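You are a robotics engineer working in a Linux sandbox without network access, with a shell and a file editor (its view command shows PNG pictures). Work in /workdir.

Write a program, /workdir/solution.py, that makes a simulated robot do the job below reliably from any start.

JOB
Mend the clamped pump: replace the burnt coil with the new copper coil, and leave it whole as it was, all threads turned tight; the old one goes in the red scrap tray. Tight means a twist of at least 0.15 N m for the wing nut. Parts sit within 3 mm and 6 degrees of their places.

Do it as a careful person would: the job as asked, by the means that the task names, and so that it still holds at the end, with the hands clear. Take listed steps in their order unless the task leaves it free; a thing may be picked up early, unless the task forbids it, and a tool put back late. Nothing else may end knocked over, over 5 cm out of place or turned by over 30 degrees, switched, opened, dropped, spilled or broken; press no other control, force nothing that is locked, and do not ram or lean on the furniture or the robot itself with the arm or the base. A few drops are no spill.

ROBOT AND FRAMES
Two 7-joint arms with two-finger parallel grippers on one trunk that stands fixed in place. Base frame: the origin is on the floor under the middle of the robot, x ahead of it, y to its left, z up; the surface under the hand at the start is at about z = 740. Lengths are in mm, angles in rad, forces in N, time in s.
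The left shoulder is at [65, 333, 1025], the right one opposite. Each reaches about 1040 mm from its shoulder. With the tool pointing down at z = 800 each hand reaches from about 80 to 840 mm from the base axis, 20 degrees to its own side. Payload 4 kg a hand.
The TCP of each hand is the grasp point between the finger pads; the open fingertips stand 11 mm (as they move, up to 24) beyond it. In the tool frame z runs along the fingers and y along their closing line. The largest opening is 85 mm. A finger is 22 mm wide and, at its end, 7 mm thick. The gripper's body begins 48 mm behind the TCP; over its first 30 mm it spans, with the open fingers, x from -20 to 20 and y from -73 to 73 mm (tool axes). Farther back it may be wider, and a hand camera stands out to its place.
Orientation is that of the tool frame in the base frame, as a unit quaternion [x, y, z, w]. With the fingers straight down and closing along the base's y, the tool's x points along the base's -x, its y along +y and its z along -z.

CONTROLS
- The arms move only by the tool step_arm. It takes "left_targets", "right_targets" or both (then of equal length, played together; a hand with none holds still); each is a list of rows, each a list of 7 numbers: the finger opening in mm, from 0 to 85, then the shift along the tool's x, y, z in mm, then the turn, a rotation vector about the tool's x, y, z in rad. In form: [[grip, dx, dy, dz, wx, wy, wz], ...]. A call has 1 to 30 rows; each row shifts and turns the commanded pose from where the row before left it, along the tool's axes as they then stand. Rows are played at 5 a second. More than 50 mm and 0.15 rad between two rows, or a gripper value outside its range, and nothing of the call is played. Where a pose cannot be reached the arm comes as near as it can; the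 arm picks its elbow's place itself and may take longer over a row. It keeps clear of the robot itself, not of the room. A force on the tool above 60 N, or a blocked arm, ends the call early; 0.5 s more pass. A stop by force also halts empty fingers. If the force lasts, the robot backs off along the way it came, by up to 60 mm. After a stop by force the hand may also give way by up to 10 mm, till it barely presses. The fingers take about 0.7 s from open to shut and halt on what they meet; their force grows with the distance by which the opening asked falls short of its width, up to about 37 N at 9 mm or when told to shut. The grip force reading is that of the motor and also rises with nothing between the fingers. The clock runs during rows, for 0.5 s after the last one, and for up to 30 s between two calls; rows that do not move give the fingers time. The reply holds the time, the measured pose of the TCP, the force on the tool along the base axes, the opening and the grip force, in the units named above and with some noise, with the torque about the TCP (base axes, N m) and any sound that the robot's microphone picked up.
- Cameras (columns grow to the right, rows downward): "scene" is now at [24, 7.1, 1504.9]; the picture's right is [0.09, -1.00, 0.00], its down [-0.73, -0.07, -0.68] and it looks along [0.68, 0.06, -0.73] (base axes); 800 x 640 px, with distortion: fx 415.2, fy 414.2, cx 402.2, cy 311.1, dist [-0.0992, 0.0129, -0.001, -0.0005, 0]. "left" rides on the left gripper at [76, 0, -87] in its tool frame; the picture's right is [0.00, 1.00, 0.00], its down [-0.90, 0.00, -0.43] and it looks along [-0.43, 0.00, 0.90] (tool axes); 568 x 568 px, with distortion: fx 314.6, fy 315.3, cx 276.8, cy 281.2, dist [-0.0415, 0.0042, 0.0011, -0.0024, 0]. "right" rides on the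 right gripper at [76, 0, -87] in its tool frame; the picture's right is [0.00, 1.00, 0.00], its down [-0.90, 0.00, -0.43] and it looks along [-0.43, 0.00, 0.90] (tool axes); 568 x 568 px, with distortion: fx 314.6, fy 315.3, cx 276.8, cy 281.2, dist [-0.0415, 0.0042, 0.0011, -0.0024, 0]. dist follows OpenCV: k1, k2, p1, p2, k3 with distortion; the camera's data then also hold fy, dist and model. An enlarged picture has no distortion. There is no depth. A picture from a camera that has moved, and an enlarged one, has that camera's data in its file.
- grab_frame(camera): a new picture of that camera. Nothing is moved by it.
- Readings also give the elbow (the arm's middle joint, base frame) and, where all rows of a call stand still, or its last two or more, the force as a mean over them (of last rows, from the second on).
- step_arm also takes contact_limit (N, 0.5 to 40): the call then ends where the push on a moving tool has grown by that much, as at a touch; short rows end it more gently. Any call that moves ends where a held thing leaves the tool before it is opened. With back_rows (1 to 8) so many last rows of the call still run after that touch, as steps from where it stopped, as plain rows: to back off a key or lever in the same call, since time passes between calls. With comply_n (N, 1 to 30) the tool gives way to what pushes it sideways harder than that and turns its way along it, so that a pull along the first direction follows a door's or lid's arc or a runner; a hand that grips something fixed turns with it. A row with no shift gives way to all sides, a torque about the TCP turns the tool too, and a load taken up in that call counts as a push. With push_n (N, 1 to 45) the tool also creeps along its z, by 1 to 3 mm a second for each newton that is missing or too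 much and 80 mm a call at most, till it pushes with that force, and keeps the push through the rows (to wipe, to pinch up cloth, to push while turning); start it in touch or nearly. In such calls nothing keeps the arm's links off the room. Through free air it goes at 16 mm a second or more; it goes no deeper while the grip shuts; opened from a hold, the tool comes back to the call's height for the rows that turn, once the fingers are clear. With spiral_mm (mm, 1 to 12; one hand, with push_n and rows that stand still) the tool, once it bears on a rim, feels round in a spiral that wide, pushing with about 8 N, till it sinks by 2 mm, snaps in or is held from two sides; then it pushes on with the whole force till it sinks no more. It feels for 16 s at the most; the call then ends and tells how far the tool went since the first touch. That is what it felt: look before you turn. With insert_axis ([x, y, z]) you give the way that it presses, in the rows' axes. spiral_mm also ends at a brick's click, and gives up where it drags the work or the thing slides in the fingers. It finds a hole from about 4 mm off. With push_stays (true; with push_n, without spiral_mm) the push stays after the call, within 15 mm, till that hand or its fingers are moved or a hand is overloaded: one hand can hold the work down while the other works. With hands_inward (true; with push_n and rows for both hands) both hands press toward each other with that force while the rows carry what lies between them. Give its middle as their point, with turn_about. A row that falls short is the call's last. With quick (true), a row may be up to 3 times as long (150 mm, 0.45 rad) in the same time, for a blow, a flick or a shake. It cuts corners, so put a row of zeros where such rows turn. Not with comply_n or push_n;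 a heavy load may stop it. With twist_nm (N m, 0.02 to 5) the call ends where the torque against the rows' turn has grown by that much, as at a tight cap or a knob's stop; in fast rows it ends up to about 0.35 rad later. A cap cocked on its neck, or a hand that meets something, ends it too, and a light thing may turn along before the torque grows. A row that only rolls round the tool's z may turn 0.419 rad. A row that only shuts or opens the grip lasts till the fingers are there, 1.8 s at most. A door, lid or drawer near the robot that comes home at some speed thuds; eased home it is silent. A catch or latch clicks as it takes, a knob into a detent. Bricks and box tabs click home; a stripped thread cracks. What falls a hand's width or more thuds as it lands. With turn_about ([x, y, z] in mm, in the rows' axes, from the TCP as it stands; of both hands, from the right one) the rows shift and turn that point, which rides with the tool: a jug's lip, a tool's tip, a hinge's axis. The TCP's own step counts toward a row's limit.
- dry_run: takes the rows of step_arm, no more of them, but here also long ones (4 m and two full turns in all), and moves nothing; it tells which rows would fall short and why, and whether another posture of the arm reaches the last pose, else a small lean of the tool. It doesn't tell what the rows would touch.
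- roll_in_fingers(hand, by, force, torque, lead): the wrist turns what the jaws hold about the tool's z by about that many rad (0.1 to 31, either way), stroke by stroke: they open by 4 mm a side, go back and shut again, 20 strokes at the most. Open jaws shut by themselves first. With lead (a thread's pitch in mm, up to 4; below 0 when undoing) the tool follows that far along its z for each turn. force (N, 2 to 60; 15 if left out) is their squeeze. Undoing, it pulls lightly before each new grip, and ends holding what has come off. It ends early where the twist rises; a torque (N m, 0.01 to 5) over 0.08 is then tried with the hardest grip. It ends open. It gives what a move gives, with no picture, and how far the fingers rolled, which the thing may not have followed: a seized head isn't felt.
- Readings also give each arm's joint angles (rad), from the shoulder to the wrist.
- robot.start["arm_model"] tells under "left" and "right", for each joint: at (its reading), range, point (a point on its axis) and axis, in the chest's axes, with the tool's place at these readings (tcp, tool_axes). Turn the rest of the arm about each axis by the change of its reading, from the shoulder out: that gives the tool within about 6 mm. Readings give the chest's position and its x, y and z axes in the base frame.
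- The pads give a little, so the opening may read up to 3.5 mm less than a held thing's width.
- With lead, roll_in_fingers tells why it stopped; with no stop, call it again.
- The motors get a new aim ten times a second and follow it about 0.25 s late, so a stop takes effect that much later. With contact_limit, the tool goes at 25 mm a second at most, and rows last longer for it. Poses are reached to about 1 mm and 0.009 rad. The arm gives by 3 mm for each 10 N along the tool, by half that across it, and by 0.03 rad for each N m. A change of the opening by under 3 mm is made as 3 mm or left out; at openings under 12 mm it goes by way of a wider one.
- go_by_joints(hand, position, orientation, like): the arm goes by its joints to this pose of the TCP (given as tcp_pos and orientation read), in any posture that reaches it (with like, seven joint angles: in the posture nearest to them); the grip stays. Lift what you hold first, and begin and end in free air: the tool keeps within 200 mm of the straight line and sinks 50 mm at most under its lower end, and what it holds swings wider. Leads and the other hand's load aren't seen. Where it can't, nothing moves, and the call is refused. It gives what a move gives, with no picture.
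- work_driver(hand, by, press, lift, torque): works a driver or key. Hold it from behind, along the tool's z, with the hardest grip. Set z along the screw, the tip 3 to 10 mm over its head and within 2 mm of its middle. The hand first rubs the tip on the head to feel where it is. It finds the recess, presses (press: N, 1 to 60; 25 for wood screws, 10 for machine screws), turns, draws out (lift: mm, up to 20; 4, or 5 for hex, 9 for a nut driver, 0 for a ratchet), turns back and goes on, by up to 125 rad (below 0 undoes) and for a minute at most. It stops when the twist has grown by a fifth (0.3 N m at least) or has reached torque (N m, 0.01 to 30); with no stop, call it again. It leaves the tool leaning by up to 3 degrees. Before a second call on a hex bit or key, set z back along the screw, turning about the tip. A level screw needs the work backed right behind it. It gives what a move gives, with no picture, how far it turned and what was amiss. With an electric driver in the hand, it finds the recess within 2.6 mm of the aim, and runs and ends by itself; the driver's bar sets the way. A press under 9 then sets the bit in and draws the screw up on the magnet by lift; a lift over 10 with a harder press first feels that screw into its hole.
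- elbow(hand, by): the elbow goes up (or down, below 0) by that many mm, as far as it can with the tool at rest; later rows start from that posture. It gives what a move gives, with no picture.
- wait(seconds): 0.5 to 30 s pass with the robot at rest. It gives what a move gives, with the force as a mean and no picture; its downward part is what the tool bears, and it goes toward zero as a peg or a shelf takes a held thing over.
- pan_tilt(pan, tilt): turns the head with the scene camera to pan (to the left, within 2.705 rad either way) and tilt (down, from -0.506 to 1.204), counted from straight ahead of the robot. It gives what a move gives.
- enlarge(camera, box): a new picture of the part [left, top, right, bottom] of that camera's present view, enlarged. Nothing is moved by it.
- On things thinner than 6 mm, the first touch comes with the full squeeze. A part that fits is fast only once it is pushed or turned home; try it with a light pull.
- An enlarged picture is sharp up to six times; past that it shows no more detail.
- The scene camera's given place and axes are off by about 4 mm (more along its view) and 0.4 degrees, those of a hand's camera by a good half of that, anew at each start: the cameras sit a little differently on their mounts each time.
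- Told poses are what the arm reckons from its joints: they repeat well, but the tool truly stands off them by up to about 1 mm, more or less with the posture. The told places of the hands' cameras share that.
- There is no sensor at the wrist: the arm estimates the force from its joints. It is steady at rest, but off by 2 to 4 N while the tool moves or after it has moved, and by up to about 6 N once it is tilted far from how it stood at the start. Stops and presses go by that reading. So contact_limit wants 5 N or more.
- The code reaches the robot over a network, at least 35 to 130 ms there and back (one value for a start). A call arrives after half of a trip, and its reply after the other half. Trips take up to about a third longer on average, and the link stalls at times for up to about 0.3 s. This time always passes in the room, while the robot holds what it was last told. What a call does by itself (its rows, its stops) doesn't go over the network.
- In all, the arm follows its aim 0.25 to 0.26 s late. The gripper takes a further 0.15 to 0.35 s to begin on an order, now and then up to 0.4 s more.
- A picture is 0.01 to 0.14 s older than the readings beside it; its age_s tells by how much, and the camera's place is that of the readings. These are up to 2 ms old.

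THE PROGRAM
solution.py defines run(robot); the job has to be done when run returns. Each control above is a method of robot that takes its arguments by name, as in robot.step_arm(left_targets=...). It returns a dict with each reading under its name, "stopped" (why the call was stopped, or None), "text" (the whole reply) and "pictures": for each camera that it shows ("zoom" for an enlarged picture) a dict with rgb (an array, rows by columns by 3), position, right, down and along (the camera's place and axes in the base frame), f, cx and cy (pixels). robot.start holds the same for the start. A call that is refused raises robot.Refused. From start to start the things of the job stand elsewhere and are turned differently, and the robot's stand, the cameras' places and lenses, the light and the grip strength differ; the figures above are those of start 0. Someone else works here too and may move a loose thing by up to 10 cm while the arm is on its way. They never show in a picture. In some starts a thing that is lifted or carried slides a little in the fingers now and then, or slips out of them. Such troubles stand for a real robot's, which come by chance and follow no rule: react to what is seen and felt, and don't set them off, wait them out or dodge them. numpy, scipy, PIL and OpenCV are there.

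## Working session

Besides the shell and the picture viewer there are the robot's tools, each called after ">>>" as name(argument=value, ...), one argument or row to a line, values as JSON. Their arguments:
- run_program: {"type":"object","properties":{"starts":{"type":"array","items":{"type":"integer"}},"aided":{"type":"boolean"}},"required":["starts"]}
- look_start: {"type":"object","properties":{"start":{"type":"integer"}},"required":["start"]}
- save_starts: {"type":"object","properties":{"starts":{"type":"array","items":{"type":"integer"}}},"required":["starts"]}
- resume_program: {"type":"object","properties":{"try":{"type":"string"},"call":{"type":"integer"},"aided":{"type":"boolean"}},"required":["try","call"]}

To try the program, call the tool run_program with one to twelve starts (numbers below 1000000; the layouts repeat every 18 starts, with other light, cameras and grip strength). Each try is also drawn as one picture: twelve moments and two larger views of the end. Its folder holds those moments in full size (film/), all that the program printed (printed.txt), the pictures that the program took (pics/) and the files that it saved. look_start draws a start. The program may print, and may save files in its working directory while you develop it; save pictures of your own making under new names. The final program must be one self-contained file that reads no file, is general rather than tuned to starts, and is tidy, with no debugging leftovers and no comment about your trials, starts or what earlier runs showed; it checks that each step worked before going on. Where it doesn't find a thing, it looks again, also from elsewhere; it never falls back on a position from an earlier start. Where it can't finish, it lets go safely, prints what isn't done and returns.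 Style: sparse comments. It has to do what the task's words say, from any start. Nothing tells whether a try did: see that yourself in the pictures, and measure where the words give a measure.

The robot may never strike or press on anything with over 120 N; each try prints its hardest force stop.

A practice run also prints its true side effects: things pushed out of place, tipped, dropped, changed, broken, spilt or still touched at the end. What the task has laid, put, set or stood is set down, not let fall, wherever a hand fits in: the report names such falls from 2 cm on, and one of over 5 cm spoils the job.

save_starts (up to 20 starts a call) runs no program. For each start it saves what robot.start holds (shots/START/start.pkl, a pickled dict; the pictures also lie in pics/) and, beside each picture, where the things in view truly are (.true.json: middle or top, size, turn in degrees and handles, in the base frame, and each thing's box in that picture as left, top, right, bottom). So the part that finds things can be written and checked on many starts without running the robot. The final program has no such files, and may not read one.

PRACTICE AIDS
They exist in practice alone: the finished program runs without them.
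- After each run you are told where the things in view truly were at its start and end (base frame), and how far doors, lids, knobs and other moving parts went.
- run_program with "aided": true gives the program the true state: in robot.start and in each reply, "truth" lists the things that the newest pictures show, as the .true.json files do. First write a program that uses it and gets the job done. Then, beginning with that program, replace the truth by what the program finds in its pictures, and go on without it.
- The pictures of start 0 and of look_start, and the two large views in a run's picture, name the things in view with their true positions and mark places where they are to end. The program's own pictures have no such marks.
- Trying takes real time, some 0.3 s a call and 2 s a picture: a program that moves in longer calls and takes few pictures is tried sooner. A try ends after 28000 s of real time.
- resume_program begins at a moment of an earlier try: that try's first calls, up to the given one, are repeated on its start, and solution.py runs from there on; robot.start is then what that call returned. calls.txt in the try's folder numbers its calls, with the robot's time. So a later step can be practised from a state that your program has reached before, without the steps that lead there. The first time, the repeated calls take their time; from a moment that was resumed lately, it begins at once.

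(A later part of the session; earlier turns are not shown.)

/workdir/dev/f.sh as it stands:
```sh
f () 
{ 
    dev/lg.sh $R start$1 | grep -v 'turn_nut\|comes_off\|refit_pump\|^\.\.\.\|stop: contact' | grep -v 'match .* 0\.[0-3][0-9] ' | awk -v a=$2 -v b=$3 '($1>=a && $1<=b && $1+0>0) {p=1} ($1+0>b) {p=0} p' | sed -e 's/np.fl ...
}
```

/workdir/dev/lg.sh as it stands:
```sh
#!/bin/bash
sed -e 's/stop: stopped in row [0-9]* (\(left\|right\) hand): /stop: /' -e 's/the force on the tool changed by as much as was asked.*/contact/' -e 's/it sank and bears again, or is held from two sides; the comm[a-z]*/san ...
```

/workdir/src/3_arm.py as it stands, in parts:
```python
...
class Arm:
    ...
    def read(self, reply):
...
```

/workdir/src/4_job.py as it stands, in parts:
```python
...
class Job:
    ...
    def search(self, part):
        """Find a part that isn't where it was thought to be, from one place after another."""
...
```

>>> run_program(
  starts=[0,3,5,7,11,12,15,16],
  aided=true,
)

```text
start 0: the program ran to its end; ended at 1196 s after 668 calls; force stops 0; side effects: none; picture: runs/034_start0/film.png
truly, at the start (base frame, mm): copper coil middle [668.0, 221.0, 783.0], turned -90.0 degrees; new copper coil middle [595.0, -68.0, 759.0], turned -94.0 degrees; terminal bridge middle [668.0, 200.0, 807.0], turned -90.0 degrees; rotor housing middle [668.0, 200.0, 833.0], turned -90.0 degrees; seal ring middle [668.0, 200.0, 848.0], turned -90.0 degrees; volute cover middle [654.0, 200.0, 875.0], turned -90.0 degrees; wing nut middle [668.0, 253.0, 867.0], turned -90.0 degrees; wing nut middle [668.0, 147.0, 867.0], turned -90.0 degrees; burnt coil middle [668.0, 179.0, 783.0], turned -90.0 degrees; red scrap tray top [728.0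, -20.0, 744.0], turned -90.0 degrees
truly, at the end (base frame, mm): copper coil middle [668.0, 221.0, 783.0], turned -90.0 degrees; new copper coil middle [668.0, 179.0, 783.0], turned -90.0 degrees; terminal bridge middle [668.0, 201.0, 807.0], turned -90.0 degrees; rotor housing middle [669.0, 200.0, 833.0], turned -90.0 degrees; pump impeller middle [669.0, 200.0, 840.0], turned -91.0 degrees; seal ring middle [669.0, 200.0, 848.0], turned -90.0 degrees; volute cover middle [655.0, 200.0, 875.0], turned -90.0 degrees; wing nut middle [668.0, 253.0, 872.0], turned 0.0 degrees; wing nut middle [668.0, 147.0, 872.0], turned 171.0 degrees; burnt coil middle [728.0, -22.0, 763.0], turned 0.0 degrees; red scrap tray top [728.0, -20.0, 744.0], turned -90.0 degrees; thumb nut middle [576.0, 573.0, 759.0], turned -90.0 degrees

start 3: the program ran to its end; ended at 704 s after 389 calls; force stops 0; side effects: none; picture: runs/034_start3/film.png
truly, at the start (base frame, mm): copper coil middle [668.0, 121.0, 783.0], turned -90.0 degrees; new copper coil middle [682.0, -48.0, 759.0], turned -75.0 degrees; terminal bridge middle [668.0, 100.0, 807.0], turned -90.0 degrees; rotor housing middle [668.0, 100.0, 833.0], turned -90.0 degrees; seal ring middle [668.0, 100.0, 848.0], turned -90.0 degrees; volute cover middle [654.0, 100.0, 875.0], turned -90.0 degrees; wing nut middle [668.0, 153.0, 867.0], turned -90.0 degrees; wing nut middle [668.0, 47.0, 867.0], turned -90.0 degrees; burnt coil middle [668.0, 79.0, 783.0], turned -90.0 degrees; red scrap tray top [547.0, 54.0, 744.0], turned -97.0 degrees; thumb nut middle [576.0, 473.0, 759.0], turned -90.0 degrees; rotor middle [688.0, 410.0, 824.0], turned -90.0 degrees; red scrap tray middle [547.0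, 54.0, 757.0], turned -97.0 degrees; thumb nut middle [576.0, 523.0, 759.0], turned -90.0 degrees; spinner cap middle [631.0, 515.0, 763.0], turned -90.0 degrees; link plug middle [688.0, 465.0, 766.0], turned -90.0 degrees
truly, at the end (base frame, mm): copper coil middle [668.0, 121.0, 783.0], turned -90.0 degrees; new copper coil middle [668.0, 79.0, 783.0], turned -90.0 degrees; terminal bridge middle [617.0, 36.0, 760.0], turned 84.0 degrees; rotor housing middle [454.0, -123.0, 760.0], turned -90.0 degrees; pump impeller middle [454.0, -123.0, 767.0], turned -90.0 degrees; seal ring middle [454.0, -123.0, 775.0], turned -90.0 degrees; volute cover middle [403.0, 214.0, 763.0], turned -90.0 degrees; wing nut middle [523.0, 270.0, 749.0], turned -90.0 degrees; wing nut middle [568.0, -144.0, 749.0], turned -91.0 degrees; burnt coil middle [546.0, 53.0, 763.0], turned -157.0 degrees; red scrap tray top [547.0, 54.0, 744.0], turned -97.0 degrees; thumb nut middle [576.0, 523.0, 759.0], turned -90.0 degrees; thumb nut middle [576.0, 473.0, 759.0], turned -90.0 degrees; thumb nut middle [576.0, 573.0, 759.0], turned -90.0 degrees

start 5: the program ran to its end; ended at 1558 s after 526 calls; force stops 0; side effects: none; picture: runs/034_start5/film.png
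truly, at the start (base frame, mm): copper coil middle [618.0, -29.0, 783.0], turned -90.0 degrees; new copper coil middle [515.0, 75.0, 759.0], turned 54.0 degrees; terminal bridge middle [618.0, -50.0, 807.0], turned -90.0 degrees; rotor housing middle [618.0, -50.0, 833.0], turned -90.0 degrees; seal ring middle [618.0, -50.0, 848.0], turned -90.0 degrees; volute cover middle [604.0, -50.0, 875.0], turned -90.0 degrees; wing nut middle [618.0, 3.0, 867.0], turned -90.0 degrees; wing nut middle [618.0, -103.0, 867.0], turned -90.0 degrees; burnt coil middle [618.0, -71.0, 783.0], turned -90.0 degrees; red scrap tray top [498.0, -80.0, 744.0], turned -104.0 degrees; rotor middle [638.0, 260.0, 824.0], turned -90.0 degrees; thumb nut middle [526.0, 323.0, 759.0], turned -90.0 degrees; thumb nut middle [526.0, 373.0, 759.0], turned -90.0 degrees; red scrap tray middle [498.0, -80.0, 757.0], turned -104.0 degrees; link plug middle [638.0, 315.0, 766.0], turned -90.0 degrees; spinner cap middle [581.0, 365.0, 763.0], turned -90.0 degrees
truly, at the end (base frame, mm): copper coil middle [618.0, -29.0, 783.0], turned -90.0 degrees; new copper coil middle [498.0, -120.0, 761.0], turned -133.0 degrees; terminal bridge middle [335.0, -10.0, 744.0], turned -90.0 degrees; rotor housing middle [550.0, 8.0, 763.0], turned -59.0 degrees; pump impeller middle [552.0, 13.0, 768.0], turned -68.0 degrees; seal ring middle [559.0, 17.0, 776.0], turned -69.0 degrees; volute cover middle [435.0, -257.0, 763.0], turned -90.0 degrees; wing nut middle [368.0, 87.0, 749.0], turned 90.0 degrees; wing nut middle [573.0, -261.0, 749.0], turned 45.0 degrees; burnt coil middle [474.0, -79.0, 763.0], turned 146.0 degrees; red scrap tray top [499.0, -80.0, 744.0], turned -104.0 degrees; thumb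 nut middle [526.0, 473.0, 759.0], turned -90.0 degrees; thumb nut middle [526.0, 423.0, 759.0], turned -90.0 degrees; thumb nut middle [526.0, 373.0, 759.0], turned -90.0 degrees

start 7: the program ran to its end; ended at 1536 s after 719 calls; force stops 0; side effects: none; picture: runs/034_start7/film.png
truly, at the start (base frame, mm): copper coil middle [618.0, 71.0, 783.0], turned -90.0 degrees; new copper coil middle [593.0, 218.0, 759.0], turned -4.0 degrees; terminal bridge middle [618.0, 50.0, 807.0], turned -90.0 degrees; rotor housing middle [618.0, 50.0, 833.0], turned -90.0 degrees; seal ring middle [618.0, 50.0, 848.0], turned -90.0 degrees; volute cover middle [604.0, 50.0, 875.0], turned -90.0 degrees; wing nut middle [618.0, 103.0, 867.0], turned -90.0 degrees; wing nut middle [618.0, -3.0, 867.0], turned -90.0 degrees; burnt coil middle [618.0, 29.0, 783.0], turned -90.0 degrees; red scrap tray top [611.0, -171.0, 744.0], turned -157.0 degrees; red scrap tray middle [611.0, -171.0, 757.0], turned -157.0 degrees
truly, at the end (base frame, mm): copper coil middle [618.0, 71.0, 783.0], turned -90.0 degrees; new copper coil middle [618.0, 29.0, 783.0], turned -90.0 degrees; terminal bridge middle [619.0, 50.0, 807.0], turned -90.0 degrees; rotor housing middle [618.0, 50.0, 833.0], turned -90.0 degrees; pump impeller middle [618.0, 50.0, 840.0], turned -89.0 degrees; seal ring middle [618.0, 51.0, 848.0], turned -89.0 degrees; volute cover middle [605.0, 50.0, 875.0], turned -90.0 degrees; wing nut middle [618.0, 103.0, 872.0], turned 165.0 degrees; wing nut middle [618.0, -3.0, 872.0], turned -142.0 degrees; burnt coil middle [611.0, -171.0, 763.0], turned 113.0 degrees; red scrap tray top [611.0, -171.0, 744.0], turned -157.0 degrees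; thumb nut middle [526.0, 523.0, 759.0], turned -90.0 degrees; thumb nut middle [526.0, 473.0, 759.0], turned -90.0 degrees; thumb nut middle [526.0, 573.0, 759.0], turned -90.0 degrees; thumb nut middle [526.0, 423.0, 759.0], turned -90.0 degrees; spinner cap middle [581.0, 465.0, 763.0], turned -90.0 degrees

start 11: the program ran to its end; ended at 1433 s after 591 calls; force stops 0; side effects: none; picture: runs/034_start11/film.png
truly, at the start (base frame, mm): copper coil middle [618.0, 171.0, 783.0], turned -90.0 degrees; new copper coil middle [481.0, -155.0, 759.0], turned -32.0 degrees; terminal bridge middle [618.0, 150.0, 807.0], turned -90.0 degrees; rotor housing middle [618.0, 150.0, 833.0], turned -90.0 degrees; seal ring middle [618.0, 150.0, 848.0], turned -90.0 degrees; volute cover middle [604.0, 150.0, 875.0], turned -90.0 degrees; wing nut middle [618.0, 203.0, 867.0], turned -90.0 degrees; wing nut middle [618.0, 97.0, 867.0], turned -90.0 degrees; burnt coil middle [618.0, 129.0, 783.0], turned -90.0 degrees; red scrap tray top [643.0, -6.0, 744.0], turned 91.0 degrees; red scrap tray middle [643.0, -6.0, 757.0], turned 91.0 degrees; rotor middle [638.0, 460.0, 824.0], turned -90.0 degrees; thumb nut middle [526.0, 523.0, 759.0], turned -90.0 degrees; shop towel middle [618.0, -277.0, 759.0], its own corners [[591.0, -244.0, 741.0], [561.0, -373.0, 743.0], [695.0, -323.0, 741.0], [605.0, -174.0, 741.0]], 18% lying open
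truly, at the end (base frame, mm): copper coil middle [619.0, 171.0, 783.0], turned -90.0 degrees; new copper coil middle [618.0, 129.0, 783.0], turned -90.0 degrees; terminal bridge middle [618.0, 149.0, 807.0], turned -90.0 degrees; rotor housing middle [513.0, 203.0, 769.0], turned -90.0 degrees; pump impeller middle [501.0, 205.0, 762.0], turned -72.0 degrees; seal ring middle [483.0, 208.0, 744.0], turned -125.0 degrees; volute cover middle [346.0, 186.0, 763.0], turned -24.0 degrees; wing nut middle [573.0, 210.0, 759.0], turned -28.0 degrees; wing nut middle [462.0, 94.0, 749.0], turned -45.0 degrees; burnt coil middle [643.0, -6.0, 763.0], turned 31.0 degrees; red scrap tray top [643.0, -6.0, 744.0], turned 91.0 degrees; thumb nut middle [526.0, 523.0, 759.0], turned -90.0 degrees; thumb nut middle [526.0, 573.0, 759.0], turned -90.0 degrees; thumb nut middle [526.0, 623.0, 759.0], turned -90.0 degrees; thumb nut middle [526.0, 673.0, 759.0], turned -90.0 degrees; spinner cap middle [581.0, 565.0, 763.0], turned -90.0 degrees

start 12: the program ran to its end; ended at 876 s after 488 calls; force stops 0; side effects: none; picture: runs/034_start12/film.png
truly, at the start (base frame, mm): copper coil middle [668.0, 21.0, 783.0], turned -90.0 degrees; new copper coil middle [518.0, 50.0, 759.0], turned 31.0 degrees; terminal bridge middle [668.0, 0.0, 807.0], turned -90.0 degrees; rotor housing middle [668.0, 0.0, 833.0], turned -90.0 degrees; seal ring middle [668.0, 0.0, 848.0], turned -90.0 degrees; volute cover middle [654.0, 0.0, 875.0], turned -90.0 degrees; wing nut middle [668.0, 53.0, 867.0], turned -90.0 degrees; wing nut middle [668.0, -53.0, 867.0], turned -90.0 degrees; burnt coil middle [668.0, -21.0, 783.0], turned -90.0 degrees; red scrap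 tray top [728.0, -220.0, 744.0], turned -90.0 degrees
truly, at the end (base frame, mm): copper coil middle [668.0, 21.0, 783.0], turned -90.0 degrees; new copper coil middle [553.0, -18.0, 759.0], turned 25.0 degrees; terminal bridge middle [493.0, -192.0, 744.0], turned -90.0 degrees; rotor housing middle [606.0, 80.0, 766.0], turned -87.0 degrees; pump impeller middle [558.0, 94.0, 752.0], turned -115.0 degrees; seal ring middle [567.0, 14.0, 766.0], turned -155.0 degrees; volute cover middle [387.0, -26.0, 763.0], turned -90.0 degrees; wing nut middle [627.0, 188.0, 749.0], turned 135.0 degrees; wing nut middle [500.0, -95.0, 749.0], turned -90.0 degrees; burnt coil middle [728.0, -221.0, 763.0], turned -90.0 degrees; red scrap tray top [728.0, -220.0, 744.0], turned -90.0 degrees; thumb nut middle [576.0, 523.0, 759.0], turned -90.0 degrees; thumb nut middle [576.0, 473.0, 759.0], turned -90.0 degrees

start 15: the program ran to its end; ended at 1418 s after 850 calls; force stops 0; side effects: none; picture: runs/034_start15/film.png
truly, at the start (base frame, mm): copper coil middle [618.0, 71.0, 783.0], turned -90.0 degrees; new copper coil middle [608.0, -240.0, 759.0], turned -86.0 degrees; terminal bridge middle [618.0, 50.0, 807.0], turned -90.0 degrees; rotor housing middle [618.0, 50.0, 833.0], turned -90.0 degrees; seal ring middle [618.0, 50.0, 848.0], turned -90.0 degrees; volute cover middle [604.0, 50.0, 875.0], turned -90.0 degrees; wing nut middle [618.0, 103.0, 867.0], turned -90.0 degrees; wing nut middle [618.0, -3.0, 867.0], turned -90.0 degrees; burnt coil middle [618.0, 29.0, 783.0], turned -90.0 degrees; red scrap tray top [488.0, 14.0, 744.0], turned 114.0 degrees
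truly, at the end (base frame, mm): copper coil middle [618.0, 71.0, 783.0], turned -90.0 degrees; new copper coil middle [608.0, -240.0, 759.0], turned -86.0 degrees; terminal bridge middle [495.0, 26.0, 748.0], turned 123.0 degrees; rotor housing middle [375.0, -130.0, 760.0], turned -90.0 degrees; pump impeller middle [376.0, -130.0, 767.0], turned -90.0 degrees; seal ring middle [376.0, -130.0, 775.0], turned -90.0 degrees; volute cover middle [520.0, 105.0, 767.0], turned -80.0 degrees; wing nut middle [572.0, 144.0, 749.0], turned -96.0 degrees; wing nut middle [485.0, -186.0, 749.0], turned 45.0 degrees; burnt coil middle [565.0, -138.0, 759.0], turned -90.0 degrees; red scrap tray top [489.0, 13.0, 744.0], turned 113.0 degrees; thumb nut middle [526.0, 523.0, 759.0], turned -90.0 degrees; thumb nut middle [526.0, 473.0, 759.0], turned -90.0 degrees; thumb nut middle [526.0, 573.0, 759.0], turned -90.0 degrees; thumb nut middle [526.0, 423.0, 759.0], turned -90.0 degrees; spinner cap middle [581.0, 465.0, 763.0], turned -90.0 degrees

start 16: the program ran to its end; ended at 3434 s after 1568 calls; force stops 0; side effects: none; picture: runs/034_start16/film.png
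truly, at the start (base frame, mm): copper coil middle [718.0, 271.0, 783.0], turned -90.0 degrees; new copper coil middle [755.0, 398.0, 759.0], turned -29.0 degrees; terminal bridge middle [718.0, 250.0, 807.0], turned -90.0 degrees; rotor housing middle [718.0, 250.0, 833.0], turned -90.0 degrees; seal ring middle [718.0, 250.0, 848.0], turned -90.0 degrees; volute cover middle [704.0, 250.0, 875.0], turned -90.0 degrees; wing nut middle [718.0, 303.0, 867.0], turned -90.0 degrees; wing nut middle [718.0, 197.0, 867.0], turned -90.0 degrees; burnt coil middle [718.0, 229.0, 783.0], turned -90.0 degrees; red scrap tray top [726.0, 51.0, 744.0], turned -19.0 degrees
truly, at the end (base frame, mm): copper coil middle [718.0, 271.0, 783.0], turned -90.0 degrees; new copper coil middle [718.0, 228.0, 783.0], turned 90.0 degrees; terminal bridge middle [717.0, 249.0, 807.0], turned 90.0 degrees; rotor housing middle [719.0, 249.0, 833.0], turned -90.0 degrees; pump impeller middle [718.0, 249.0, 840.0], turned -93.0 degrees; seal ring middle [635.0, 288.0, 766.0], turned -175.0 degrees; volute cover middle [432.0, 359.0, 763.0], turned -172.0 degrees; wing nut middle [523.0, 302.0, 749.0], turned -83.0 degrees; wing nut middle [548.0, 203.0, 749.0], turned 135.0 degrees; burnt coil middle [740.0, 46.0, 763.0], turned -18.0 degrees; red scrap tray top [726.0, 51.0, 744.0], turned -19.0 degrees
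```

```bash
cd /workdir; for s in 0 3 5 7 11 12 15 16; do echo "== $s"; dev/lg.sh 034 start$s | grep 'DROP\|Stopped\|Error\|Trying' | sed -e 's/^ *\([0-9]*\) [0-9.]* /\1 /' -e 's/Trying again: the //' | grep -v 'slipped out' | uniq -c | sed 's/^ *//' | awk '/DROP|Stopped/ {if (n) print "     (" n " retries)"; n=0; print; next} {n+=$1} END {if (n) print "     (" n " retries)"}' | cut -c3-150; done
```

```text
== 0
261 DROP rotor housing from [ 0.2 0.1 131. ] rest [-0.3 0.8 93.7] foot 73 tilt 0 went 1
342 DROP new coil from [-13. -65.3 157.6] rest [-115.3 -217.7 19.7] foot 0 tilt 90 went 183
416 DROP terminal bridge from [-20.1 10.8 156.8] rest [-129.2 -12.7 4.7] foot 0 tilt 180 went 112
485 DROP cover from [-23.2 -6.3 156.7] rest [-259. -86.2 23.7] foot 0 tilt 0 went 236
529 DROP right wing nut from [ -8. -58. 188.5] rest [-141.6 -157.6 6.7] foot -5 tilt 90 went 167
   (1 retries)
608 DROP left wing nut from [-45.4 52.7 187.1] rest [-144.4 58. 6.7] foot -5 tilt 90 went 99
== 3
324 DROP new coil from [ -0.4 -22.2 156.8] rest [ 0.8 -21.5 42.7] foot 24 tilt 0 went 1
341 DROP terminal bridge from [ -4.9 22.7 157. ] rest [-49.4 -64.9 19.7] foot 8 tilt 19 went 98
   (19 retries)
Stopped: the terminal bridge could not be brought to its place. Not done: fit the terminal bridge; fit the rotor housing; check the impeller and the
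== 5
251 DROP cover from [ 1. -1.7 156.7] rest [-12.6 2.7 143. ] foot 110 tilt 9 went 4
289 DROP rotor housing from [-54.5 45.8 156.6] rest [-52.3 48.8 30. ] foot 7 tilt 3 went 4
417 DROP new coil from [-21.9 9.1 157.3] rest [-120.2 -69.9 21.5] foot 4 tilt 90 went 127
Stopped: the rotor housing is nowhere to be seen. Not done: fit the new coil; fit the terminal bridge; fit the rotor housing; check the impeller and
== 7
230 DROP left wing nut from [-56.3 53. 188.5] rest [-138.2 50.8 9.4] foot 0 tilt 180 went 82
274 DROP rotor housing from [ 0.7 -0.8 117. ] rest [ 1.3 0.8 93.4] foot 73 tilt 0 went 2
314 DROP terminal bridge from [ 0.8 0.3 136.6] rest [ 1.2 1.1 67.4] foot 62 tilt 0 went 1
356 DROP burnt coil from [ 0.8 -22. 130.8] rest [ 0.3 -20.6 42.6] foot 24 tilt 0 went 2
402 DROP new coil from [ -1.2 -22.1 156.3] rest [ 0.3 -20.8 43.4] foot 24 tilt 0 went 2
473 DROP cover from [ -0.4 -0.2 156.1] rest [-11.6 1.3 135.4] foot 112 tilt 0 went 3
492 DROP right wing nut from [-34.1 -56.5 187.3] rest [-88.5 -52.7 6.4] foot -5 tilt 90 went 55
   (1 retries)
== 11
117 DROP right wing nut from [ -1.2 -51.7 165.8] rest [ -0.6 -52.2 132.3] foot 124 tilt 0 went 1
276 DROP left wing nut from [-45.3 60.7 187.6] rest [-45.4 60.5 18.3] foot 10 tilt 0 went 0
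301 DROP cover from [-23.3 6.4 156.8] rest [-272.2 36.4 22.3] foot 0 tilt 0 went 237
337 DROP terminal bridge from [ -0.7 1. 110.7] rest [-0.7 1. 66.3] foot 62 tilt 0 went 0
378 DROP burnt coil from [ 0.1 -22. 134.4] rest [ -0.2 -21.4 42.3] foot 24 tilt 0 went 1
417 DROP new coil from [-28.8 -78. 157.4] rest [-109. -60.2 16.3] foot 0 tilt 90 went 82
503 DROP rotor housing from [-31.6 35.5 155.6] rest [-105.3 53.2 28.3] foot -17 tilt 125 went 76
Stopped: the rotor housing is nowhere to be seen. Not done: fit the rotor housing; check the impeller and the seal ring; fit the cover; fit the righ
== 12
267 DROP rotor housing from [-32.8 31.8 157.1] rest [-65.9 80.7 25.9] foot -20 tilt 80 went 59
   (20 retries)
Stopped: the new coil could not be brought to its place. Not done: fit the new coil; fit the terminal bridge; fit the rotor housing; check the impel
== 15
122 DROP right wing nut from [ -1. -52.4 187.8] rest [ -0.5 -52.1 132.4] foot 124 tilt 0 went 1
273 DROP left wing nut from [-45.9 95.6 188.1] rest [-45.7 95.3 9.7] foot 0 tilt 0 went 0
295 DROP cover from [-46.3 51.4 156.6] rest [-97.9 55.5 27.7] foot -4 tilt 8 went 38
336 DROP terminal bridge from [-12.7 -46.2 155.9] rest [-129.6 -17.7 8.7] foot 4 tilt 180 went 120
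358 DROP burnt coil from [ 0.1 -20.8 110.8] rest [ 0.1 -20.2 43.7] foot 24 tilt 0 went 1
   (19 retries)
Stopped: the burnt coil could not be brought to its place. Not done: scrap the burnt coil; fit the new coil; fit the terminal bridge; fit the rotor 
== 16
239 DROP cover from [-15.8 19.6 156.9] rest [-285.1 109.6 21.4] foot 0 tilt 0 went 271
   (1 retries)
342 DROP new coil from [ 3.6 21.7 157.7] rest [127.6 58.1 17.4] foot 0 tilt 0 went 129
393 DROP terminal bridge from [-18.7 -16.1 156. ] rest [-144.3 -73.9 2.4] foot 0 tilt 0 went 138
467 DROP rotor housing from [-30. 37.5 157.1] rest [-159.3 69.4 19.4] foot -26 tilt 57 went 133
   (6 retries)
Stopped: the seal ring could not be brought to its place. Not done: check the impeller and the seal ring; fit the cover; fit the right wing nut; fit
```

```bash
cd /workdir && R=034; source dev/f.sh; echo == 3; f 3 341 400 | uniq -c -f1 | cut -c6- | head -24; echo == 15; f 15 358 440 | grep -v 'match' | head -40; ls runs/034_start3/film | tail -4
```

```text
== 3
 1 341 DROP terminal bridge from [ -4.9 22.7 157. ] rest [-49.4 -64.9 19.7] foot 8 tilt 19 went 98
 1 Trying again: the terminal bridge slipped out of the fingers.
 1 342 search terminal bridge
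 1 343 hunt_on_pump left terminal bridge
 1 345 match PUMP 0.78 (tint 0.97) [666.4 100.3 740.3] y-0.0 l0.0
 1 348 match TRAY 0.66 (tint 0.88) [545.7 55. 740.4] y83.2 l0.0
 1 350 match BRIDGE 0.81 (tint 0.87) [614.4 36.2 754.5] y174.4 l15.6
 1 350 search terminal bridge -> bench [614.4 36.2 754.5] y-5.6 l15.6 TRUE [617.0, 36.0] foot 748.0 y174.0 t19
 1 350 plan terminal bridge -> 2 1 None
 1 350 plan terminal bridge -> 2 96 None
 1 350 plan terminal bridge -> 112 96 None
 1 350 plan terminal bridge -> 112 128 None
 1 350 make_room terminal bridge
 1 Trying again: no hand can get at the terminal bridge.
 1 350 search terminal bridge
 1 352 match HOUSING 0.81 (tint 0.94) [ 451.8 -123.5 740.3] y0.4 l0.0
 1 352 match TRAY 0.64 (tint 0.90) [545.2 54.3 740.4] y83.3 l0.0
 1 353 match BRIDGE 0.43 (tint 0.88) [615.6 36.8 749.8] y-5.0 l0.0
 1 353 match BRIDGE 0.78 (tint 0.89) [615.3 37.1 755.8] y173.6 l11.5
 1 353 search terminal bridge -> bench [615.3 37.1 755.8] y-6.4 l11.5 TRUE [617.0, 36.0] foot 748.0 y174.0 t19
 1 353 plan terminal bridge -> 2 1 None
 1 353 plan terminal bridge -> 2 104 None
 1 353 plan terminal bridge -> 100 104 None
 1 353 plan terminal bridge -> 100 128 None
== 15
358 DROP burnt coil from [ 0.1 -20.8 110.8] rest [ 0.1 -20.2 43.7] foot 24 tilt 0 went 1
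Trying again: the burnt coil slipped out of the fingers.
359 search burnt coil
360 hunt_on_pump left burnt coil
363 search burnt coil -> seat [618. 27.9 763.2] y-0.4 l0.3 TRUE [618.0, 29.0] foot 764.0 y0.0 t0
363 plan burnt coil -> 20 108 left w38.0 flaw 0.0 low 0 slant -0 roll -0 -> lean 0
363 take left burnt coil
368 look left burnt coil -> True [618. 28.5 763.1] y-0.4 l0.2 TRUE [618.0, 29.0] foot 764.0 y0.0 t0
371 shut_on left burnt coil -> 38.2 [618.5 28.9 801.4] j [ 0.7 1. 0.4 1.1 -0.3 1.1 -1.9] TRUE [618.0, 29.0] foot 764.0 y0.0 t0
372 set_down left tray
376 look_at_load left -> True slid [-0.2 -0.2 1.7] [ 0.1 -0.2 -0. ] [487. 12.8 812.3] y113.1 l0.4 TRUE [487.0, 13.0] foot 813.0 y113.0 t0
377 look left scrap tray -> True [486.9 13.1 739.2] y113.2 l0.0 TRUE [487.0, 14.0] foot 740.0 y203.0 t0
380 lower left 5 -> gap 8.8 off [0.8 0.4] TRUE [488.0, 14.0] foot 753.0 y113.0 t0
381 lower left 9 -> gap 8.8 off [0.8 0.4] TRUE [488.0, 14.0] foot 753.0 y113.0 t0
Trying again: something lies where the burnt coil was to go.
381 set_down left bench
385 look_at_load left -> True slid [-1.2 -0.1 1.5] [ 0.2 -0.4 -0.4] [488.2 231.3 778.7] y0.5 l0.3 TRUE [488.0, 232.0] foot 780.0 y0.0 t0
387 lower left 5 -> gap -0.1 off [0.5 0.3] TRUE [488.0, 234.0] foot 740.0 y0.0 t0
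389 let_go left bench -> Mz -0.24
390 look left burnt coil -> True [488. 233.4 739.2] y-0.1 l0.0 TRUE [488.0, 234.0] foot 740.0 y0.0 t0
390 plan burnt coil -> 20 108 left w38.0 flaw 0.0 low 0 slant -0 roll 0 -> lean 0
390 take left burnt coil
394 look left burnt coil -> True [487.6 233.1 739.2] y-0.3 l0.0 TRUE [488.0, 234.0] foot 740.0 y0.0 t0
399 shut_on left burnt coil -> 38.2 [487.6 232.8 776.1] j [ 0. 0.7 -0.3 1.9 0.4 0.6 1. ] TRUE [488.0, 234.0] foot 740.0 y-1.0 t0
400 set_down left tray
404 look_at_load left -> True slid [-0.9 -0.1 0.2] [-0.1 -0.1 0.2] [487. 12.8 813.1] y-66.8 l0.2 TRUE [487.0, 13.0] foot 814.0 y-67.0 t0
405 look left scrap tray -> True [486.9 13.3 739.3] y113.2 l0.0 TRUE [487.0, 14.0] foot 740.0 y203.0 t0
410 lower left 5 -> gap 8.9 off [ 0.1 -1.2] TRUE [487.0, 12.0] foot 753.0 y114.0 t0
411 lower left 9 -> gap 8.9 off [ 0.1 -1.3] TRUE [487.0, 12.0] foot 753.0 y114.0 t0
Trying again: something lies where the burnt coil was to go.
411 set_down left bench
415 look_at_load left -> True slid [-0.6 0.1 0.5] [-0.2 -0.3 0.1] [ 566.5 -137.8 780. ] y0.1 l0.2 TRUE [567.0, -138.0] foot 781.0 y0.0 t0
417 lower left 5 -> gap -0.5 off [-0.6 -0.5] TRUE [565.0, -138.0] foot 740.0 y0.0 t0
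419 let_go left bench -> Mz -0.17
420 look left burnt coil -> True [ 564.8 -138.5 739.2] y0.1 l0.0 TRUE [565.0, -138.0] foot 740.0 y0.0 t0
420 plan burnt coil -> 20 108 left w38.0 flaw 0.0 low 0 slant -0 roll 0 -> lean 0
420 take left burnt coil
421 look left burnt coil -> True [ 564.3 -138.4 739.1] y0.0 l0.0 TRUE [565.0, -138.0] foot 740.0 y0.0 t0
427 shut_on left burnt coil -> 38.2 [ 564.4 -138.6 775.9] j [ 0.7 1.2 -0.3 0.7 0.3 1.3 0.7] TRUE [564.0, -138.0] foot 740.0 y0.0 t0
428 set_down left tray
08_377s.png
09_466s.png
10_646s.png
11_704s.png
```

```bash
cd /workdir && R=034; source dev/f.sh; echo == 5; f 5 289 530 | grep -v 'match [PT]' | grep -v 'look_at_load\|lower\|let_go\|shut_on' | cut -c1-130 | head -70
```

```text
== 5
289 DROP rotor housing from [-54.5 45.8 156.6] rest [-52.3 48.8 30. ] foot 7 tilt 3 went 4
Trying again: the rotor housing slipped out of the fingers.
290 search rotor housing
293 match COIL 0.80 (tint 0.80) [515.4 75.1 740. ] y145.1 l0.0
302 match COVER 0.74 (tint 0.95) [ 450.7 -256.7 739.9] y0.4 l0.0
302 match COVER 0.68 (tint 0.83) [ 450.7 -256.7 739.8] y-179.6 l0.0
302 match COIL 0.81 (tint 0.80) [515.5 75. 740. ] y144.7 l0.0
310 match COIL 0.89 (tint 0.76) [515. 75.3 740. ] y144.9 l0.0
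333 calibrate left -> [618.3 -50.4 740. ] y-0.1 l0.0 level 739.5 [-0.3 1.2 -2.7] [ 0.3 1.5 -0.7]
335 match COIL 0.79 (tint 0.83) [515.7 74.7 740. ] y144.9 l0.0
348 match COVER 0.79 (tint 0.95) [ 450.7 -257. 739.8] y0.4 l0.0
348 match COVER 0.70 (tint 0.86) [ 450.7 -257. 739.8] y-179.6 l0.0
361 match COIL 0.75 (tint 0.83) [515. 75. 740.] y145.8 l0.0
362 match BARE_HOUSING 0.42 (tint 0.80) [566. -0.8 749. ] y1.0 l0.0
362 match BARE_HOUSING 0.55 (tint 0.81) [567. -2.8 750.1] y0.9 l2.8
362 match BARE_HOUSING 0.40 (tint 0.54) [574.1 -13.5 800.3] y72.6 l177.5
362 search rotor housing -> bench [567. -2.8 750.1] y0.9 l2.8 TRUE [567.0, -1.0] foot 747.0 y1.0 t3
362 deliver terminal bridge bench
362 plan terminal bridge -> 2 128 left w34.0 flaw 0.0 low 0 slant 0 roll 0 -> lean 0
362 take left terminal bridge
367 match BRIDGE 0.83 (tint 0.97) [618. -50.7 801.9] y-0.1 l0.1
367 look left terminal bridge -> True [618. -50.7 801.9] y-0.1 l0.1 TRUE [618.0, -50.0] foot 802.0 y0.0 t0
372 set_down left bench
376 match BRIDGE 0.75 (tint 0.86) [335. -10.3 778.9] y-0.4 l0.2
381 match BRIDGE 0.83 (tint 0.83) [334.5 -10.4 739.4] y-0.2 l0.0
381 look left terminal bridge -> True [334.5 -10.4 739.4] y-0.2 l0.0 TRUE [335.0, -10.0] foot 740.0 y0.0 t0
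381 tell_coils
384 deliver burnt coil tray
384 plan burnt coil -> 20 108 left w38.0 flaw 0.0 low 0 slant 0 roll 0 -> lean 0
384 take left burnt coil
388 match BURNT_COIL 0.82 (tint 0.98) [618.2 -71.5 763.7] y-0.2 l0.2
388 look left burnt coil -> True [618.2 -71.5 763.7] y-0.2 l0.2 TRUE [618.0, -71.0] foot 764.0 y0.0 t0
392 set_down left tray
396 match BURNT_COIL 0.72 (tint 0.99) [498.9 -79. 814.2] y-103.7 l0.5
397 look left scrap tray -> True [498.5 -79.8 739.5] y76.4 l0.0 TRUE [498.0, -79.0] foot 740.0 y-14.0 t0
405 match BURNT_COIL 0.84 (tint 0.99) [498. -80.8 743.5] y-73.7 l0.0
405 look left burnt coil -> True [498. -80.8 743.5] y-73.7 l0.0 TRUE [498.0, -80.0] foot 744.0 y-74.0 t0
405 deliver new coil seat
405 plan new coil -> 20 2 left w38.0 flaw 0.0 low 0 slant 11 roll 0 -> lean 0
405 take left new coil
409 match COIL 0.90 (tint 0.76) [515.1 74.4 739.6] y144.3 l0.0
409 look left new coil -> True [515.1 74.4 739.6] y144.3 l0.0 TRUE [515.0, 75.0] foot 740.0 y144.0 t0
413 insert left
416 TRUE MOVED rotor housing [-17. 9. -7. 20.] since 415
416 TRUE SLIDE new coil [ 0.9 117.5 160.7] tilt 90 foot 744.0
417 DROP new coil from [-21.9 9.1 157.3] rest [-120.2 -69.9 21.5] foot 4 tilt 90 went 127
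Trying again: the new coil slipped out of the fingers.
418 search new coil
419 hunt_on_pump left new coil
424 match COVER 0.67 (tint 0.97) [ 449.2 -256.9 739.8] y-0.0 l0.0
424 match COVER 0.59 (tint 0.87) [ 449.3 -256.8 739.8] y179.9 l0.0
427 match COIL 0.75 (tint 0.80) [ 516.6 -124.8 761.1] y-105.8 l89.9
427 search new coil -> bench [ 516.6 -124.8 761.1] y74.2 l89.9 TRUE [498.0, -120.0] foot 744.0 y-43.0 t90
427 plan new coil -> 0 2 None
427 plan new coil -> 0 128 None
427 plan new coil -> 706 128 None
427 plan new coil -> 706 128 None
427 make_room new coil
427 plan rotor housing -> 2 64 None
427 plan rotor housing -> 2 56 None
427 plan rotor housing -> 326 56 left w55.7 flaw 3.9 low 0 slant -0 roll 1 -> lean 0
427 take left rotor housing
431 look left rotor housing -> False [567. -2.8 750.1] y0.9 l2.8 TRUE [550.0, 8.0] foot 714.0 y31.0 t34
431 search rotor housing
444 match BRIDGE 0.75 (tint 0.86) [334.3 -10.8 739.4] y-0.2 l0.0
475 match COVER 0.78 (tint 0.95) [ 450.5 -257.5 739.8] y0.5 l0.0
475 match COVER 0.69 (tint 0.86) [ 450.5 -257.5 739.8] y-179.5 l0.0
501 match COVER 0.78 (tint 0.87) [ 450.9 -256.4 739.8] y0.4 l0.0
501 match COVER 0.70 (tint 0.75) [ 450.9 -256.4 739.8] y-179.6 l0.0
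501 match BRIDGE 0.70 (tint 0.90) [336.2 -8.9 739.4] y-1.0 l0.0
```

```bash
cd /workdir && cat > /tmp/slips.py <<'EOF'
import glob, re, os
n = 0
for d in sorted(glob.glob('/workdir/runs/0*')):
    r = int(os.path.basename(d)[:3])
    if r in (23, 24, 25, 26, 27, 28, 29, 30, 31, 34) or not os.path.exists(d + '/printed.txt'): continue
    L = [l for l in open(d + '/printed.txt').read().split('\n') if l.strip()]
    if len(L) < 200: continue
    n += 1
    pump = next((re.search(r'\[([^\]]*)\]', l)[1].split()[:2] for l in L if 'calibrate' in l and '[' in l), None)
    for i, l in enumerate(L):
        if 'slipped out' in l:
            prev = [k for k in L[max(0, i - 12):i] if re.search(r'shut_on|set_down|insert|start_thread|comes_off|look_at_load|lower', k)]
            c0 = int(prev[-1].split()[0]) if prev else -1
            now = next((int(k.split()[0]) for k in L[i:i+3] if k.split()[0].isdigit()), -1)
            nxt = next((k for k in L[i:] if re.search(r'search .*->', k)), '')
            t = re.search(r'TRUE \[([^\]]*)\] foot (\S+) y\S+ t(\d+)', nxt)
            rel = [round(float(a) - float(b)) for a, b in zip(t[1].split(','), pump)] if t and pump else None
            print(os.path.basename(d), l[18:-28], '| after', ' '.join(prev[-1].split()[2:5])[:24] if prev else '', '+%d' % (now - c0), '|', rel, t and (t[2], t[3]))
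print(n)
EOF
python3 /tmp/slips.py
```

```text
011_start9 wing nut | after shut_on left wing +1 | None None
013_start5 second wing nut | after start_thread right +1 | None None
015_start9 first wing nut | after start_thread left +1 | None None
015_start9 first wing nut | after start_thread left +1 | None None
019_start1 second wing nut | after set_down left bench +1 | None None
019_start1 cover | after set_down left bench +2 | None None
019_start1 new coil | after insert left +1 | None None
019_start13 terminal bridge | after set_down left bench +3 | None None
019_start13 new coil | after insert right +1 | None None
019_start8 new coil | after insert left +2 | None None
019_start8 rotor housing | after insert left +1 | None None
020_start19 right wing nut | after set_down left bench +7 | [-176, -10] ('740.0', '0')
020_start19 left wing nut | after set_down left bench +6 | [-185, 59] ('740.0', '0')
020_start19 cover | after set_down left bench +7 | [-219, -126] ('740.0', '0')
020_start19 terminal bridge | after shut_on left terminal +1 | [-140, -19] ('738.0', '164')
020_start19 burnt coil | after set_down left tray +6 | [-53, -231] ('744.0', '0')
020_start19 burnt coil | after set_down left tray +5 | [-53, -231] ('744.0', '0')
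020_start19 burnt coil | after look_at_load left -> +8 | [-48, -221] ('744.0', '0')
020_start19 new coil | after insert left +5 | [112, 12] ('740.0', '90')
020_start19 new coil | after set_down left bench +7 | [-170, -23] ('740.0', '90')
020_start20 left wing nut | after set_down left bench +6 | [-283, 134] ('735.0', '120')
020_start20 cover | after set_down left bench +6 | [-153, 182] ('740.0', '0')
020_start20 rotor housing | after set_down left bench +7 | [-132, -219] ('714.0', '57')
020_start20 terminal bridge | after shut_on left terminal +5 | [0, 1] ('830.0', '0')
020_start22 right wing nut | after set_down left bench +6 | [-67, -34] ('735.0', '120')
020_start22 left wing nut | after set_down left bench +6 | [-102, 46] ('740.0', '0')
020_start22 rotor housing | after set_down left bench +1 | [0, -1] ('813.0', '0')
020_start23 left wing nut | after set_down right bench +6 | [-111, 82] ('740.0', '0')
020_start23 rotor housing | after set_down right bench +6 | [-149, -120] ('714.0', '57')
020_start23 terminal bridge | after set_down right bench +6 | [-162, -210] ('740.0', '0')
020_start23 burnt coil | after shut_on right burnt +5 | [0, -22] ('764.0', '0')
020_start23 terminal bridge | after insert right +5 | [-165, -210] ('740.0', '0')
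020_start23 rotor housing | after insert left +6 | [-157, -152] ('740.0', '0')
020_start23 rotor housing | after insert right +5 | [-157, -152] ('740.0', '0')
020_start23 right wing nut | after start_thread right +7 | [-35, -118] ('735.0', '120')
020_start23 right wing nut | after shut_on left right +1 | [60, -96] ('735.0', '120')
020_start23 right wing nut | after set_down right bench +5 | [18, -120] ('735.0', '120')
020_start25 cover | after set_down left bench +6 | [-169, 140] ('740.0', '0')
020_start25 new coil | after insert left +5 | [-25, 168] ('740.0', '0')
020_start25 rotor housing | after insert left +5 | [-205, -144] ('740.0', '0')
020_start25 rotor housing | after insert left +6 | [-160, -34] ('714.0', '57')
020_start25 rotor housing | after insert left +6 | [-96, -150] ('714.0', '57')
020_start30 right wing nut | after set_down right bench +7 | [-162, -98] ('740.0', '0')
020_start30 cover | after set_down right bench +6 | [-220, 190] ('740.0', '0')
020_start30 burnt coil | after set_down right tray +5 | [0, -20] ('764.0', '0')
020_start30 burnt coil | after set_down right tray +5 | [0, -20] ('764.0', '0')
020_start30 burnt coil | after shut_on right burnt +5 | [0, -20] ('764.0', '0')
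020_start30 terminal bridge | after insert left +6 | [-50, 163] ('740.0', '0')
020_start30 rotor housing | after insert left +5 | [-266, -35] ('740.0', '0')
020_start30 rotor housing | after insert left +6 | [-246, -31] ('740.0', '0')
020_start30 right wing nut | after start_thread right +7 | [-60, -148] ('735.0', '120')
020_start34 right wing nut | after set_down left bench +5 | [0, -51] ('864.0', '0')
020_start34 right wing nut | after set_down left bench +6 | [-44, -45] ('750.0', '0')
020_start34 left wing nut | after set_down left bench +6 | [-86, 17] ('740.0', '0')
020_start34 cover | after set_down left bench +6 | [-64, 119] ('740.0', '6')
020_start34 rotor housing | after set_down left bench +7 | [-214, 1] ('740.0', '0')
020_start34 terminal bridge | after set_down left bench +6 | [-104, 75] ('740.0', '0')
020_start34 terminal bridge | after insert left +6 | [-98, 60] ('740.0', '0')
020_start34 terminal bridge | after insert left +5 | [-100, 63] ('740.0', '0')
020_start34 terminal bridge | after insert left +1 | [-98, 64] ('740.0', '0')
020_start34 rotor housing | after insert left +5 | [-212, 1] ('740.0', '0')
020_start34 rotor housing | after insert left +6 | [-118, 1] ('740.0', '0')
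021_start1 left wing nut | after set_down left bench +1 | [-105, 196] ('735.0', '90')
021_start1 new coil | after set_down left bench +3 | [-285, -48] ('740.0', '0')
021_start1 terminal bridge | after insert left +2 | [-126, 100] ('740.0', '0')
021_start8 terminal bridge | after set_down left bench +2 | [-151, -295] ('740.0', '0')
021_start8 right wing nut | after start_thread left +1 | [-170, -2] ('740.0', '0')
022_start4 burnt coil | after shut_on left burnt +1 | [1, -20] ('764.0', '0')
022_start4 rotor housing | after insert left +1 | [-273, 218] ('740.0', '0')
022_start4 left wing nut | after start_thread left +1 | [-243, 82] ('735.0', '120')
032_start39 right wing nut | after set_down left bench +2 | [-37, -113] ('740.0', '0')
032_start44 cover | after set_down left bench +2 | [-105, 155] ('740.0', '0')
032_start44 terminal bridge | after set_down left bench +1 | [-224, 206] ('740.0', '0')
033_start48 cover | after insert right +1 | [-240, -70] ('740.0', '0')
033_start49 right wing nut | after start_thread left +2 | [-121, -26] ('740.0', '0')
033_start49 left wing nut | after start_thread left +2 | [-176, 24] ('735.0', '90')
54
```

```bash
cd /workdir && R=034; source dev/f.sh; echo == 16; f 16 467 900 | grep -v 'match' | grep -v 'look_at_load\|lower\|let_go' | cut -c1-140 | head -90
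```

```text
== 16
467 DROP rotor housing from [-30. 37.5 157.1] rest [-159.3 69.4 19.4] foot -26 tilt 57 went 133
Trying again: the rotor housing slipped out of the fingers.
468 search rotor housing
469 hunt_on_pump left rotor housing
470 TRUE MOVED yellow wound pole [ 0. -55. 0. 0.] since 339
476 search rotor housing -> bench [541.6 326.6 751. ] y-13.8 l56.5 TRUE [558.0, 319.0] foot 714.0 y-21.0 t57
476 plan rotor housing -> 0 1 None
476 plan rotor housing -> 0 128 None
476 plan rotor housing -> 314 128 left w55.7 flaw 1.7 low 0 slant 16 roll -25 -> lean 0
476 take left rotor housing
480 look left rotor housing -> True [542.9 327.4 752.8] y-13.8 l57.8 TRUE [558.0, 319.0] foot 714.0 y-21.0 t57
486 shut_on left rotor housing -> 54.0 [570.7 316.5 779.1] j [ 0.2 1.2 0.5 0.9 -0.5 1.7 -2. ] TRUE [557.0, 318.0] foot 714.0 y-21.0 t58
487 set_down left bench
497 look left rotor housing -> True [619.7 440.2 741.5] y0.3 l0.0 TRUE [621.0, 440.0] foot 740.0 y0.0 t0
497 plan rotor housing -> 2 1 left w56.0 flaw 0.0 low 0 slant -0 roll -0 -> lean 0
497 take left rotor housing
503 look left rotor housing -> True [620.4 439.3 741.6] y0.1 l0.0 TRUE [621.0, 440.0] foot 740.0 y0.0 t0
506 shut_on left rotor housing -> 56.0 [620.5 439.2 779.7] j [-0.3 0.9 -0.2 1.4 0.2 0.9 1.7] TRUE [620.0, 440.0] foot 740.0 y0.0 t0
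507 insert left
521 look left rotor housing -> True [717.9 248.9 814.6] y-0.1 l0.2 TRUE [719.0, 249.0] foot 813.0 y0.0 t0
521 check_housing
525 look left seal ring -> False [717.4 249.6 845.9] y-0.0 l0.0 TRUE [627.0, 285.0] foot 740.0 y-48.0 t180
525 deliver seal ring seat
525 search seal ring
526 hunt_on_pump left seal ring
533 search seal ring -> bench [625.4 284.7 741.6] y69.8 l0.0 TRUE [627.0, 285.0] foot 740.0 y-48.0 t180
533 plan seal ring -> 4 8 None
533 plan seal ring -> 4 128 None
533 plan seal ring -> 676 128 left w53.0 flaw 2.6 low 1 slant -16 roll 0 -> lean 0
533 take left seal ring
537 look left seal ring -> True [625.8 285.1 741.6] y69.2 l0.0 TRUE [627.0, 285.0] foot 740.0 y-48.0 t180
545 MISS width 24.8 for 53.0 TRUE [628.0, 286.0] foot 740.0 y-51.0 t180
Trying again: the fingers missed the seal ring.
545 search seal ring
550 search seal ring -> bench [626.4 286. 741.6] y159.0 l0.0 TRUE [628.0, 286.0] foot 740.0 y-51.0 t180
550 plan seal ring -> 4 8 None
550 plan seal ring -> 4 128 None
550 plan seal ring -> 676 128 left w52.9 flaw 2.6 low 1 slant -16 roll -0 -> lean 0
550 take left seal ring
554 look left seal ring -> True [626.7 286.5 741.6] y173.4 l0.0 TRUE [628.0, 286.0] foot 740.0 y-51.0 t180
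569 MISS width 24.8 for 52.9 TRUE [628.0, 287.0] foot 740.0 y-53.0 t180
Trying again: the fingers missed the seal ring.
569 search seal ring
574 search seal ring -> bench [627.1 286.4 741.6] y109.2 l0.0 TRUE [628.0, 287.0] foot 740.0 y-53.0 t180
574 plan seal ring -> 4 8 left w53.0 flaw 0.0 low 0 slant -0 roll 0 -> lean 0
574 take left seal ring
578 look left seal ring -> True [627.8 286.7 741.6] y99.9 l0.0 TRUE [628.0, 287.0] foot 740.0 y-53.0 t180
586 MISS width 24.8 for 53.0 
Trying again: the fingers missed the seal ring.
586 plan seal ring -> 4 8 None
586 plan seal ring -> 4 128 None
586 plan seal ring -> 676 128 left w53.0 flaw 2.6 low 1 slant 16 roll -0 -> lean 0
586 take left seal ring
591 look left seal ring -> True [627.8 286.9 741.7] y83.8 l0.0 
606 MISS width 24.8 for 53.0 TRUE [630.0, 287.0] foot 740.0 y-52.0 t180
Trying again: the fingers missed the seal ring.
606 search seal ring
611 search seal ring -> bench [628.9 286.9 741.6] y11.8 l0.0 TRUE [630.0, 287.0] foot 740.0 y-52.0 t180
611 plan seal ring -> 4 8 None
611 plan seal ring -> 4 128 None
611 plan seal ring -> 676 128 left w52.9 flaw 2.6 low 1 slant 16 roll -0 -> lean 0
611 take left seal ring
615 look left seal ring -> True [629. 286.7 741.7] y10.9 l0.0 TRUE [630.0, 287.0] foot 740.0 y-52.0 t180
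629 MISS width 24.8 for 52.9 TRUE [632.0, 287.0] foot 740.0 y-55.0 t180
Trying again: the fingers missed the seal ring.
629 search seal ring
634 search seal ring -> bench [631.1 286.4 741.6] y-7.9 l0.0 TRUE [632.0, 287.0] foot 740.0 y-55.0 t180
634 plan seal ring -> 4 8 None
634 plan seal ring -> 4 128 None
634 plan seal ring -> 676 128 left w52.9 flaw 2.6 low 1 slant 16 roll -0 -> lean 0
634 take left seal ring
638 look left seal ring -> True [631.3 286.7 741.8] y-9.8 l0.0 TRUE [632.0, 287.0] foot 740.0 y-55.0 t180
648 stop: the held thing left the tool; the commanded pose is now the 
650 MISS width 8.0 for 52.9 TRUE [635.0, 288.0] foot 729.0 y-85.0 t90
Trying again: the fingers missed the seal ring.
650 search seal ring
707 search seal ring -> bench [635.1 297.9 749.6] y32.8 l15.8 TRUE [635.0, 288.0] foot 729.0 y-85.0 t90
707 plan seal ring -> 4 8 left w53.0 flaw 0.0 low 0 slant -1 roll 16 -> lean 0
707 take left seal ring
711 look left seal ring -> False [635.1 297.9 749.6] y32.8 l15.8 TRUE [635.0, 288.0] foot 729.0 y-85.0 t90
711 search seal ring
766 search seal ring -> bench [634.9 297.7 749.6] y7.1 l16.6 TRUE [635.0, 288.0] foot 729.0 y-85.0 t90
766 plan seal ring -> 4 8 left w53.0 flaw 0.0 low 0 slant -16 roll 4 -> lean 0
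766 take left seal ring
770 look left seal ring -> False [634.9 297.7 749.6] y7.1 l16.6 TRUE [635.0, 288.0] foot 729.0 y-85.0 t90
770 search seal ring
830 search seal ring -> bench [634.7 297.6 749.3] y18.8 l16.6 TRUE [635.0, 288.0] foot 729.0 y-85.0 t90
830 plan seal ring -> 4 8 left w53.0 flaw 0.0 low 0 slant 1 roll 17 -> lean 0
830 take left seal ring
834 look left seal ring -> False [634.7 297.6 749.3] y18.8 l16.6 TRUE [635.0, 288.0] foot 729.0 y-85.0 t90
```

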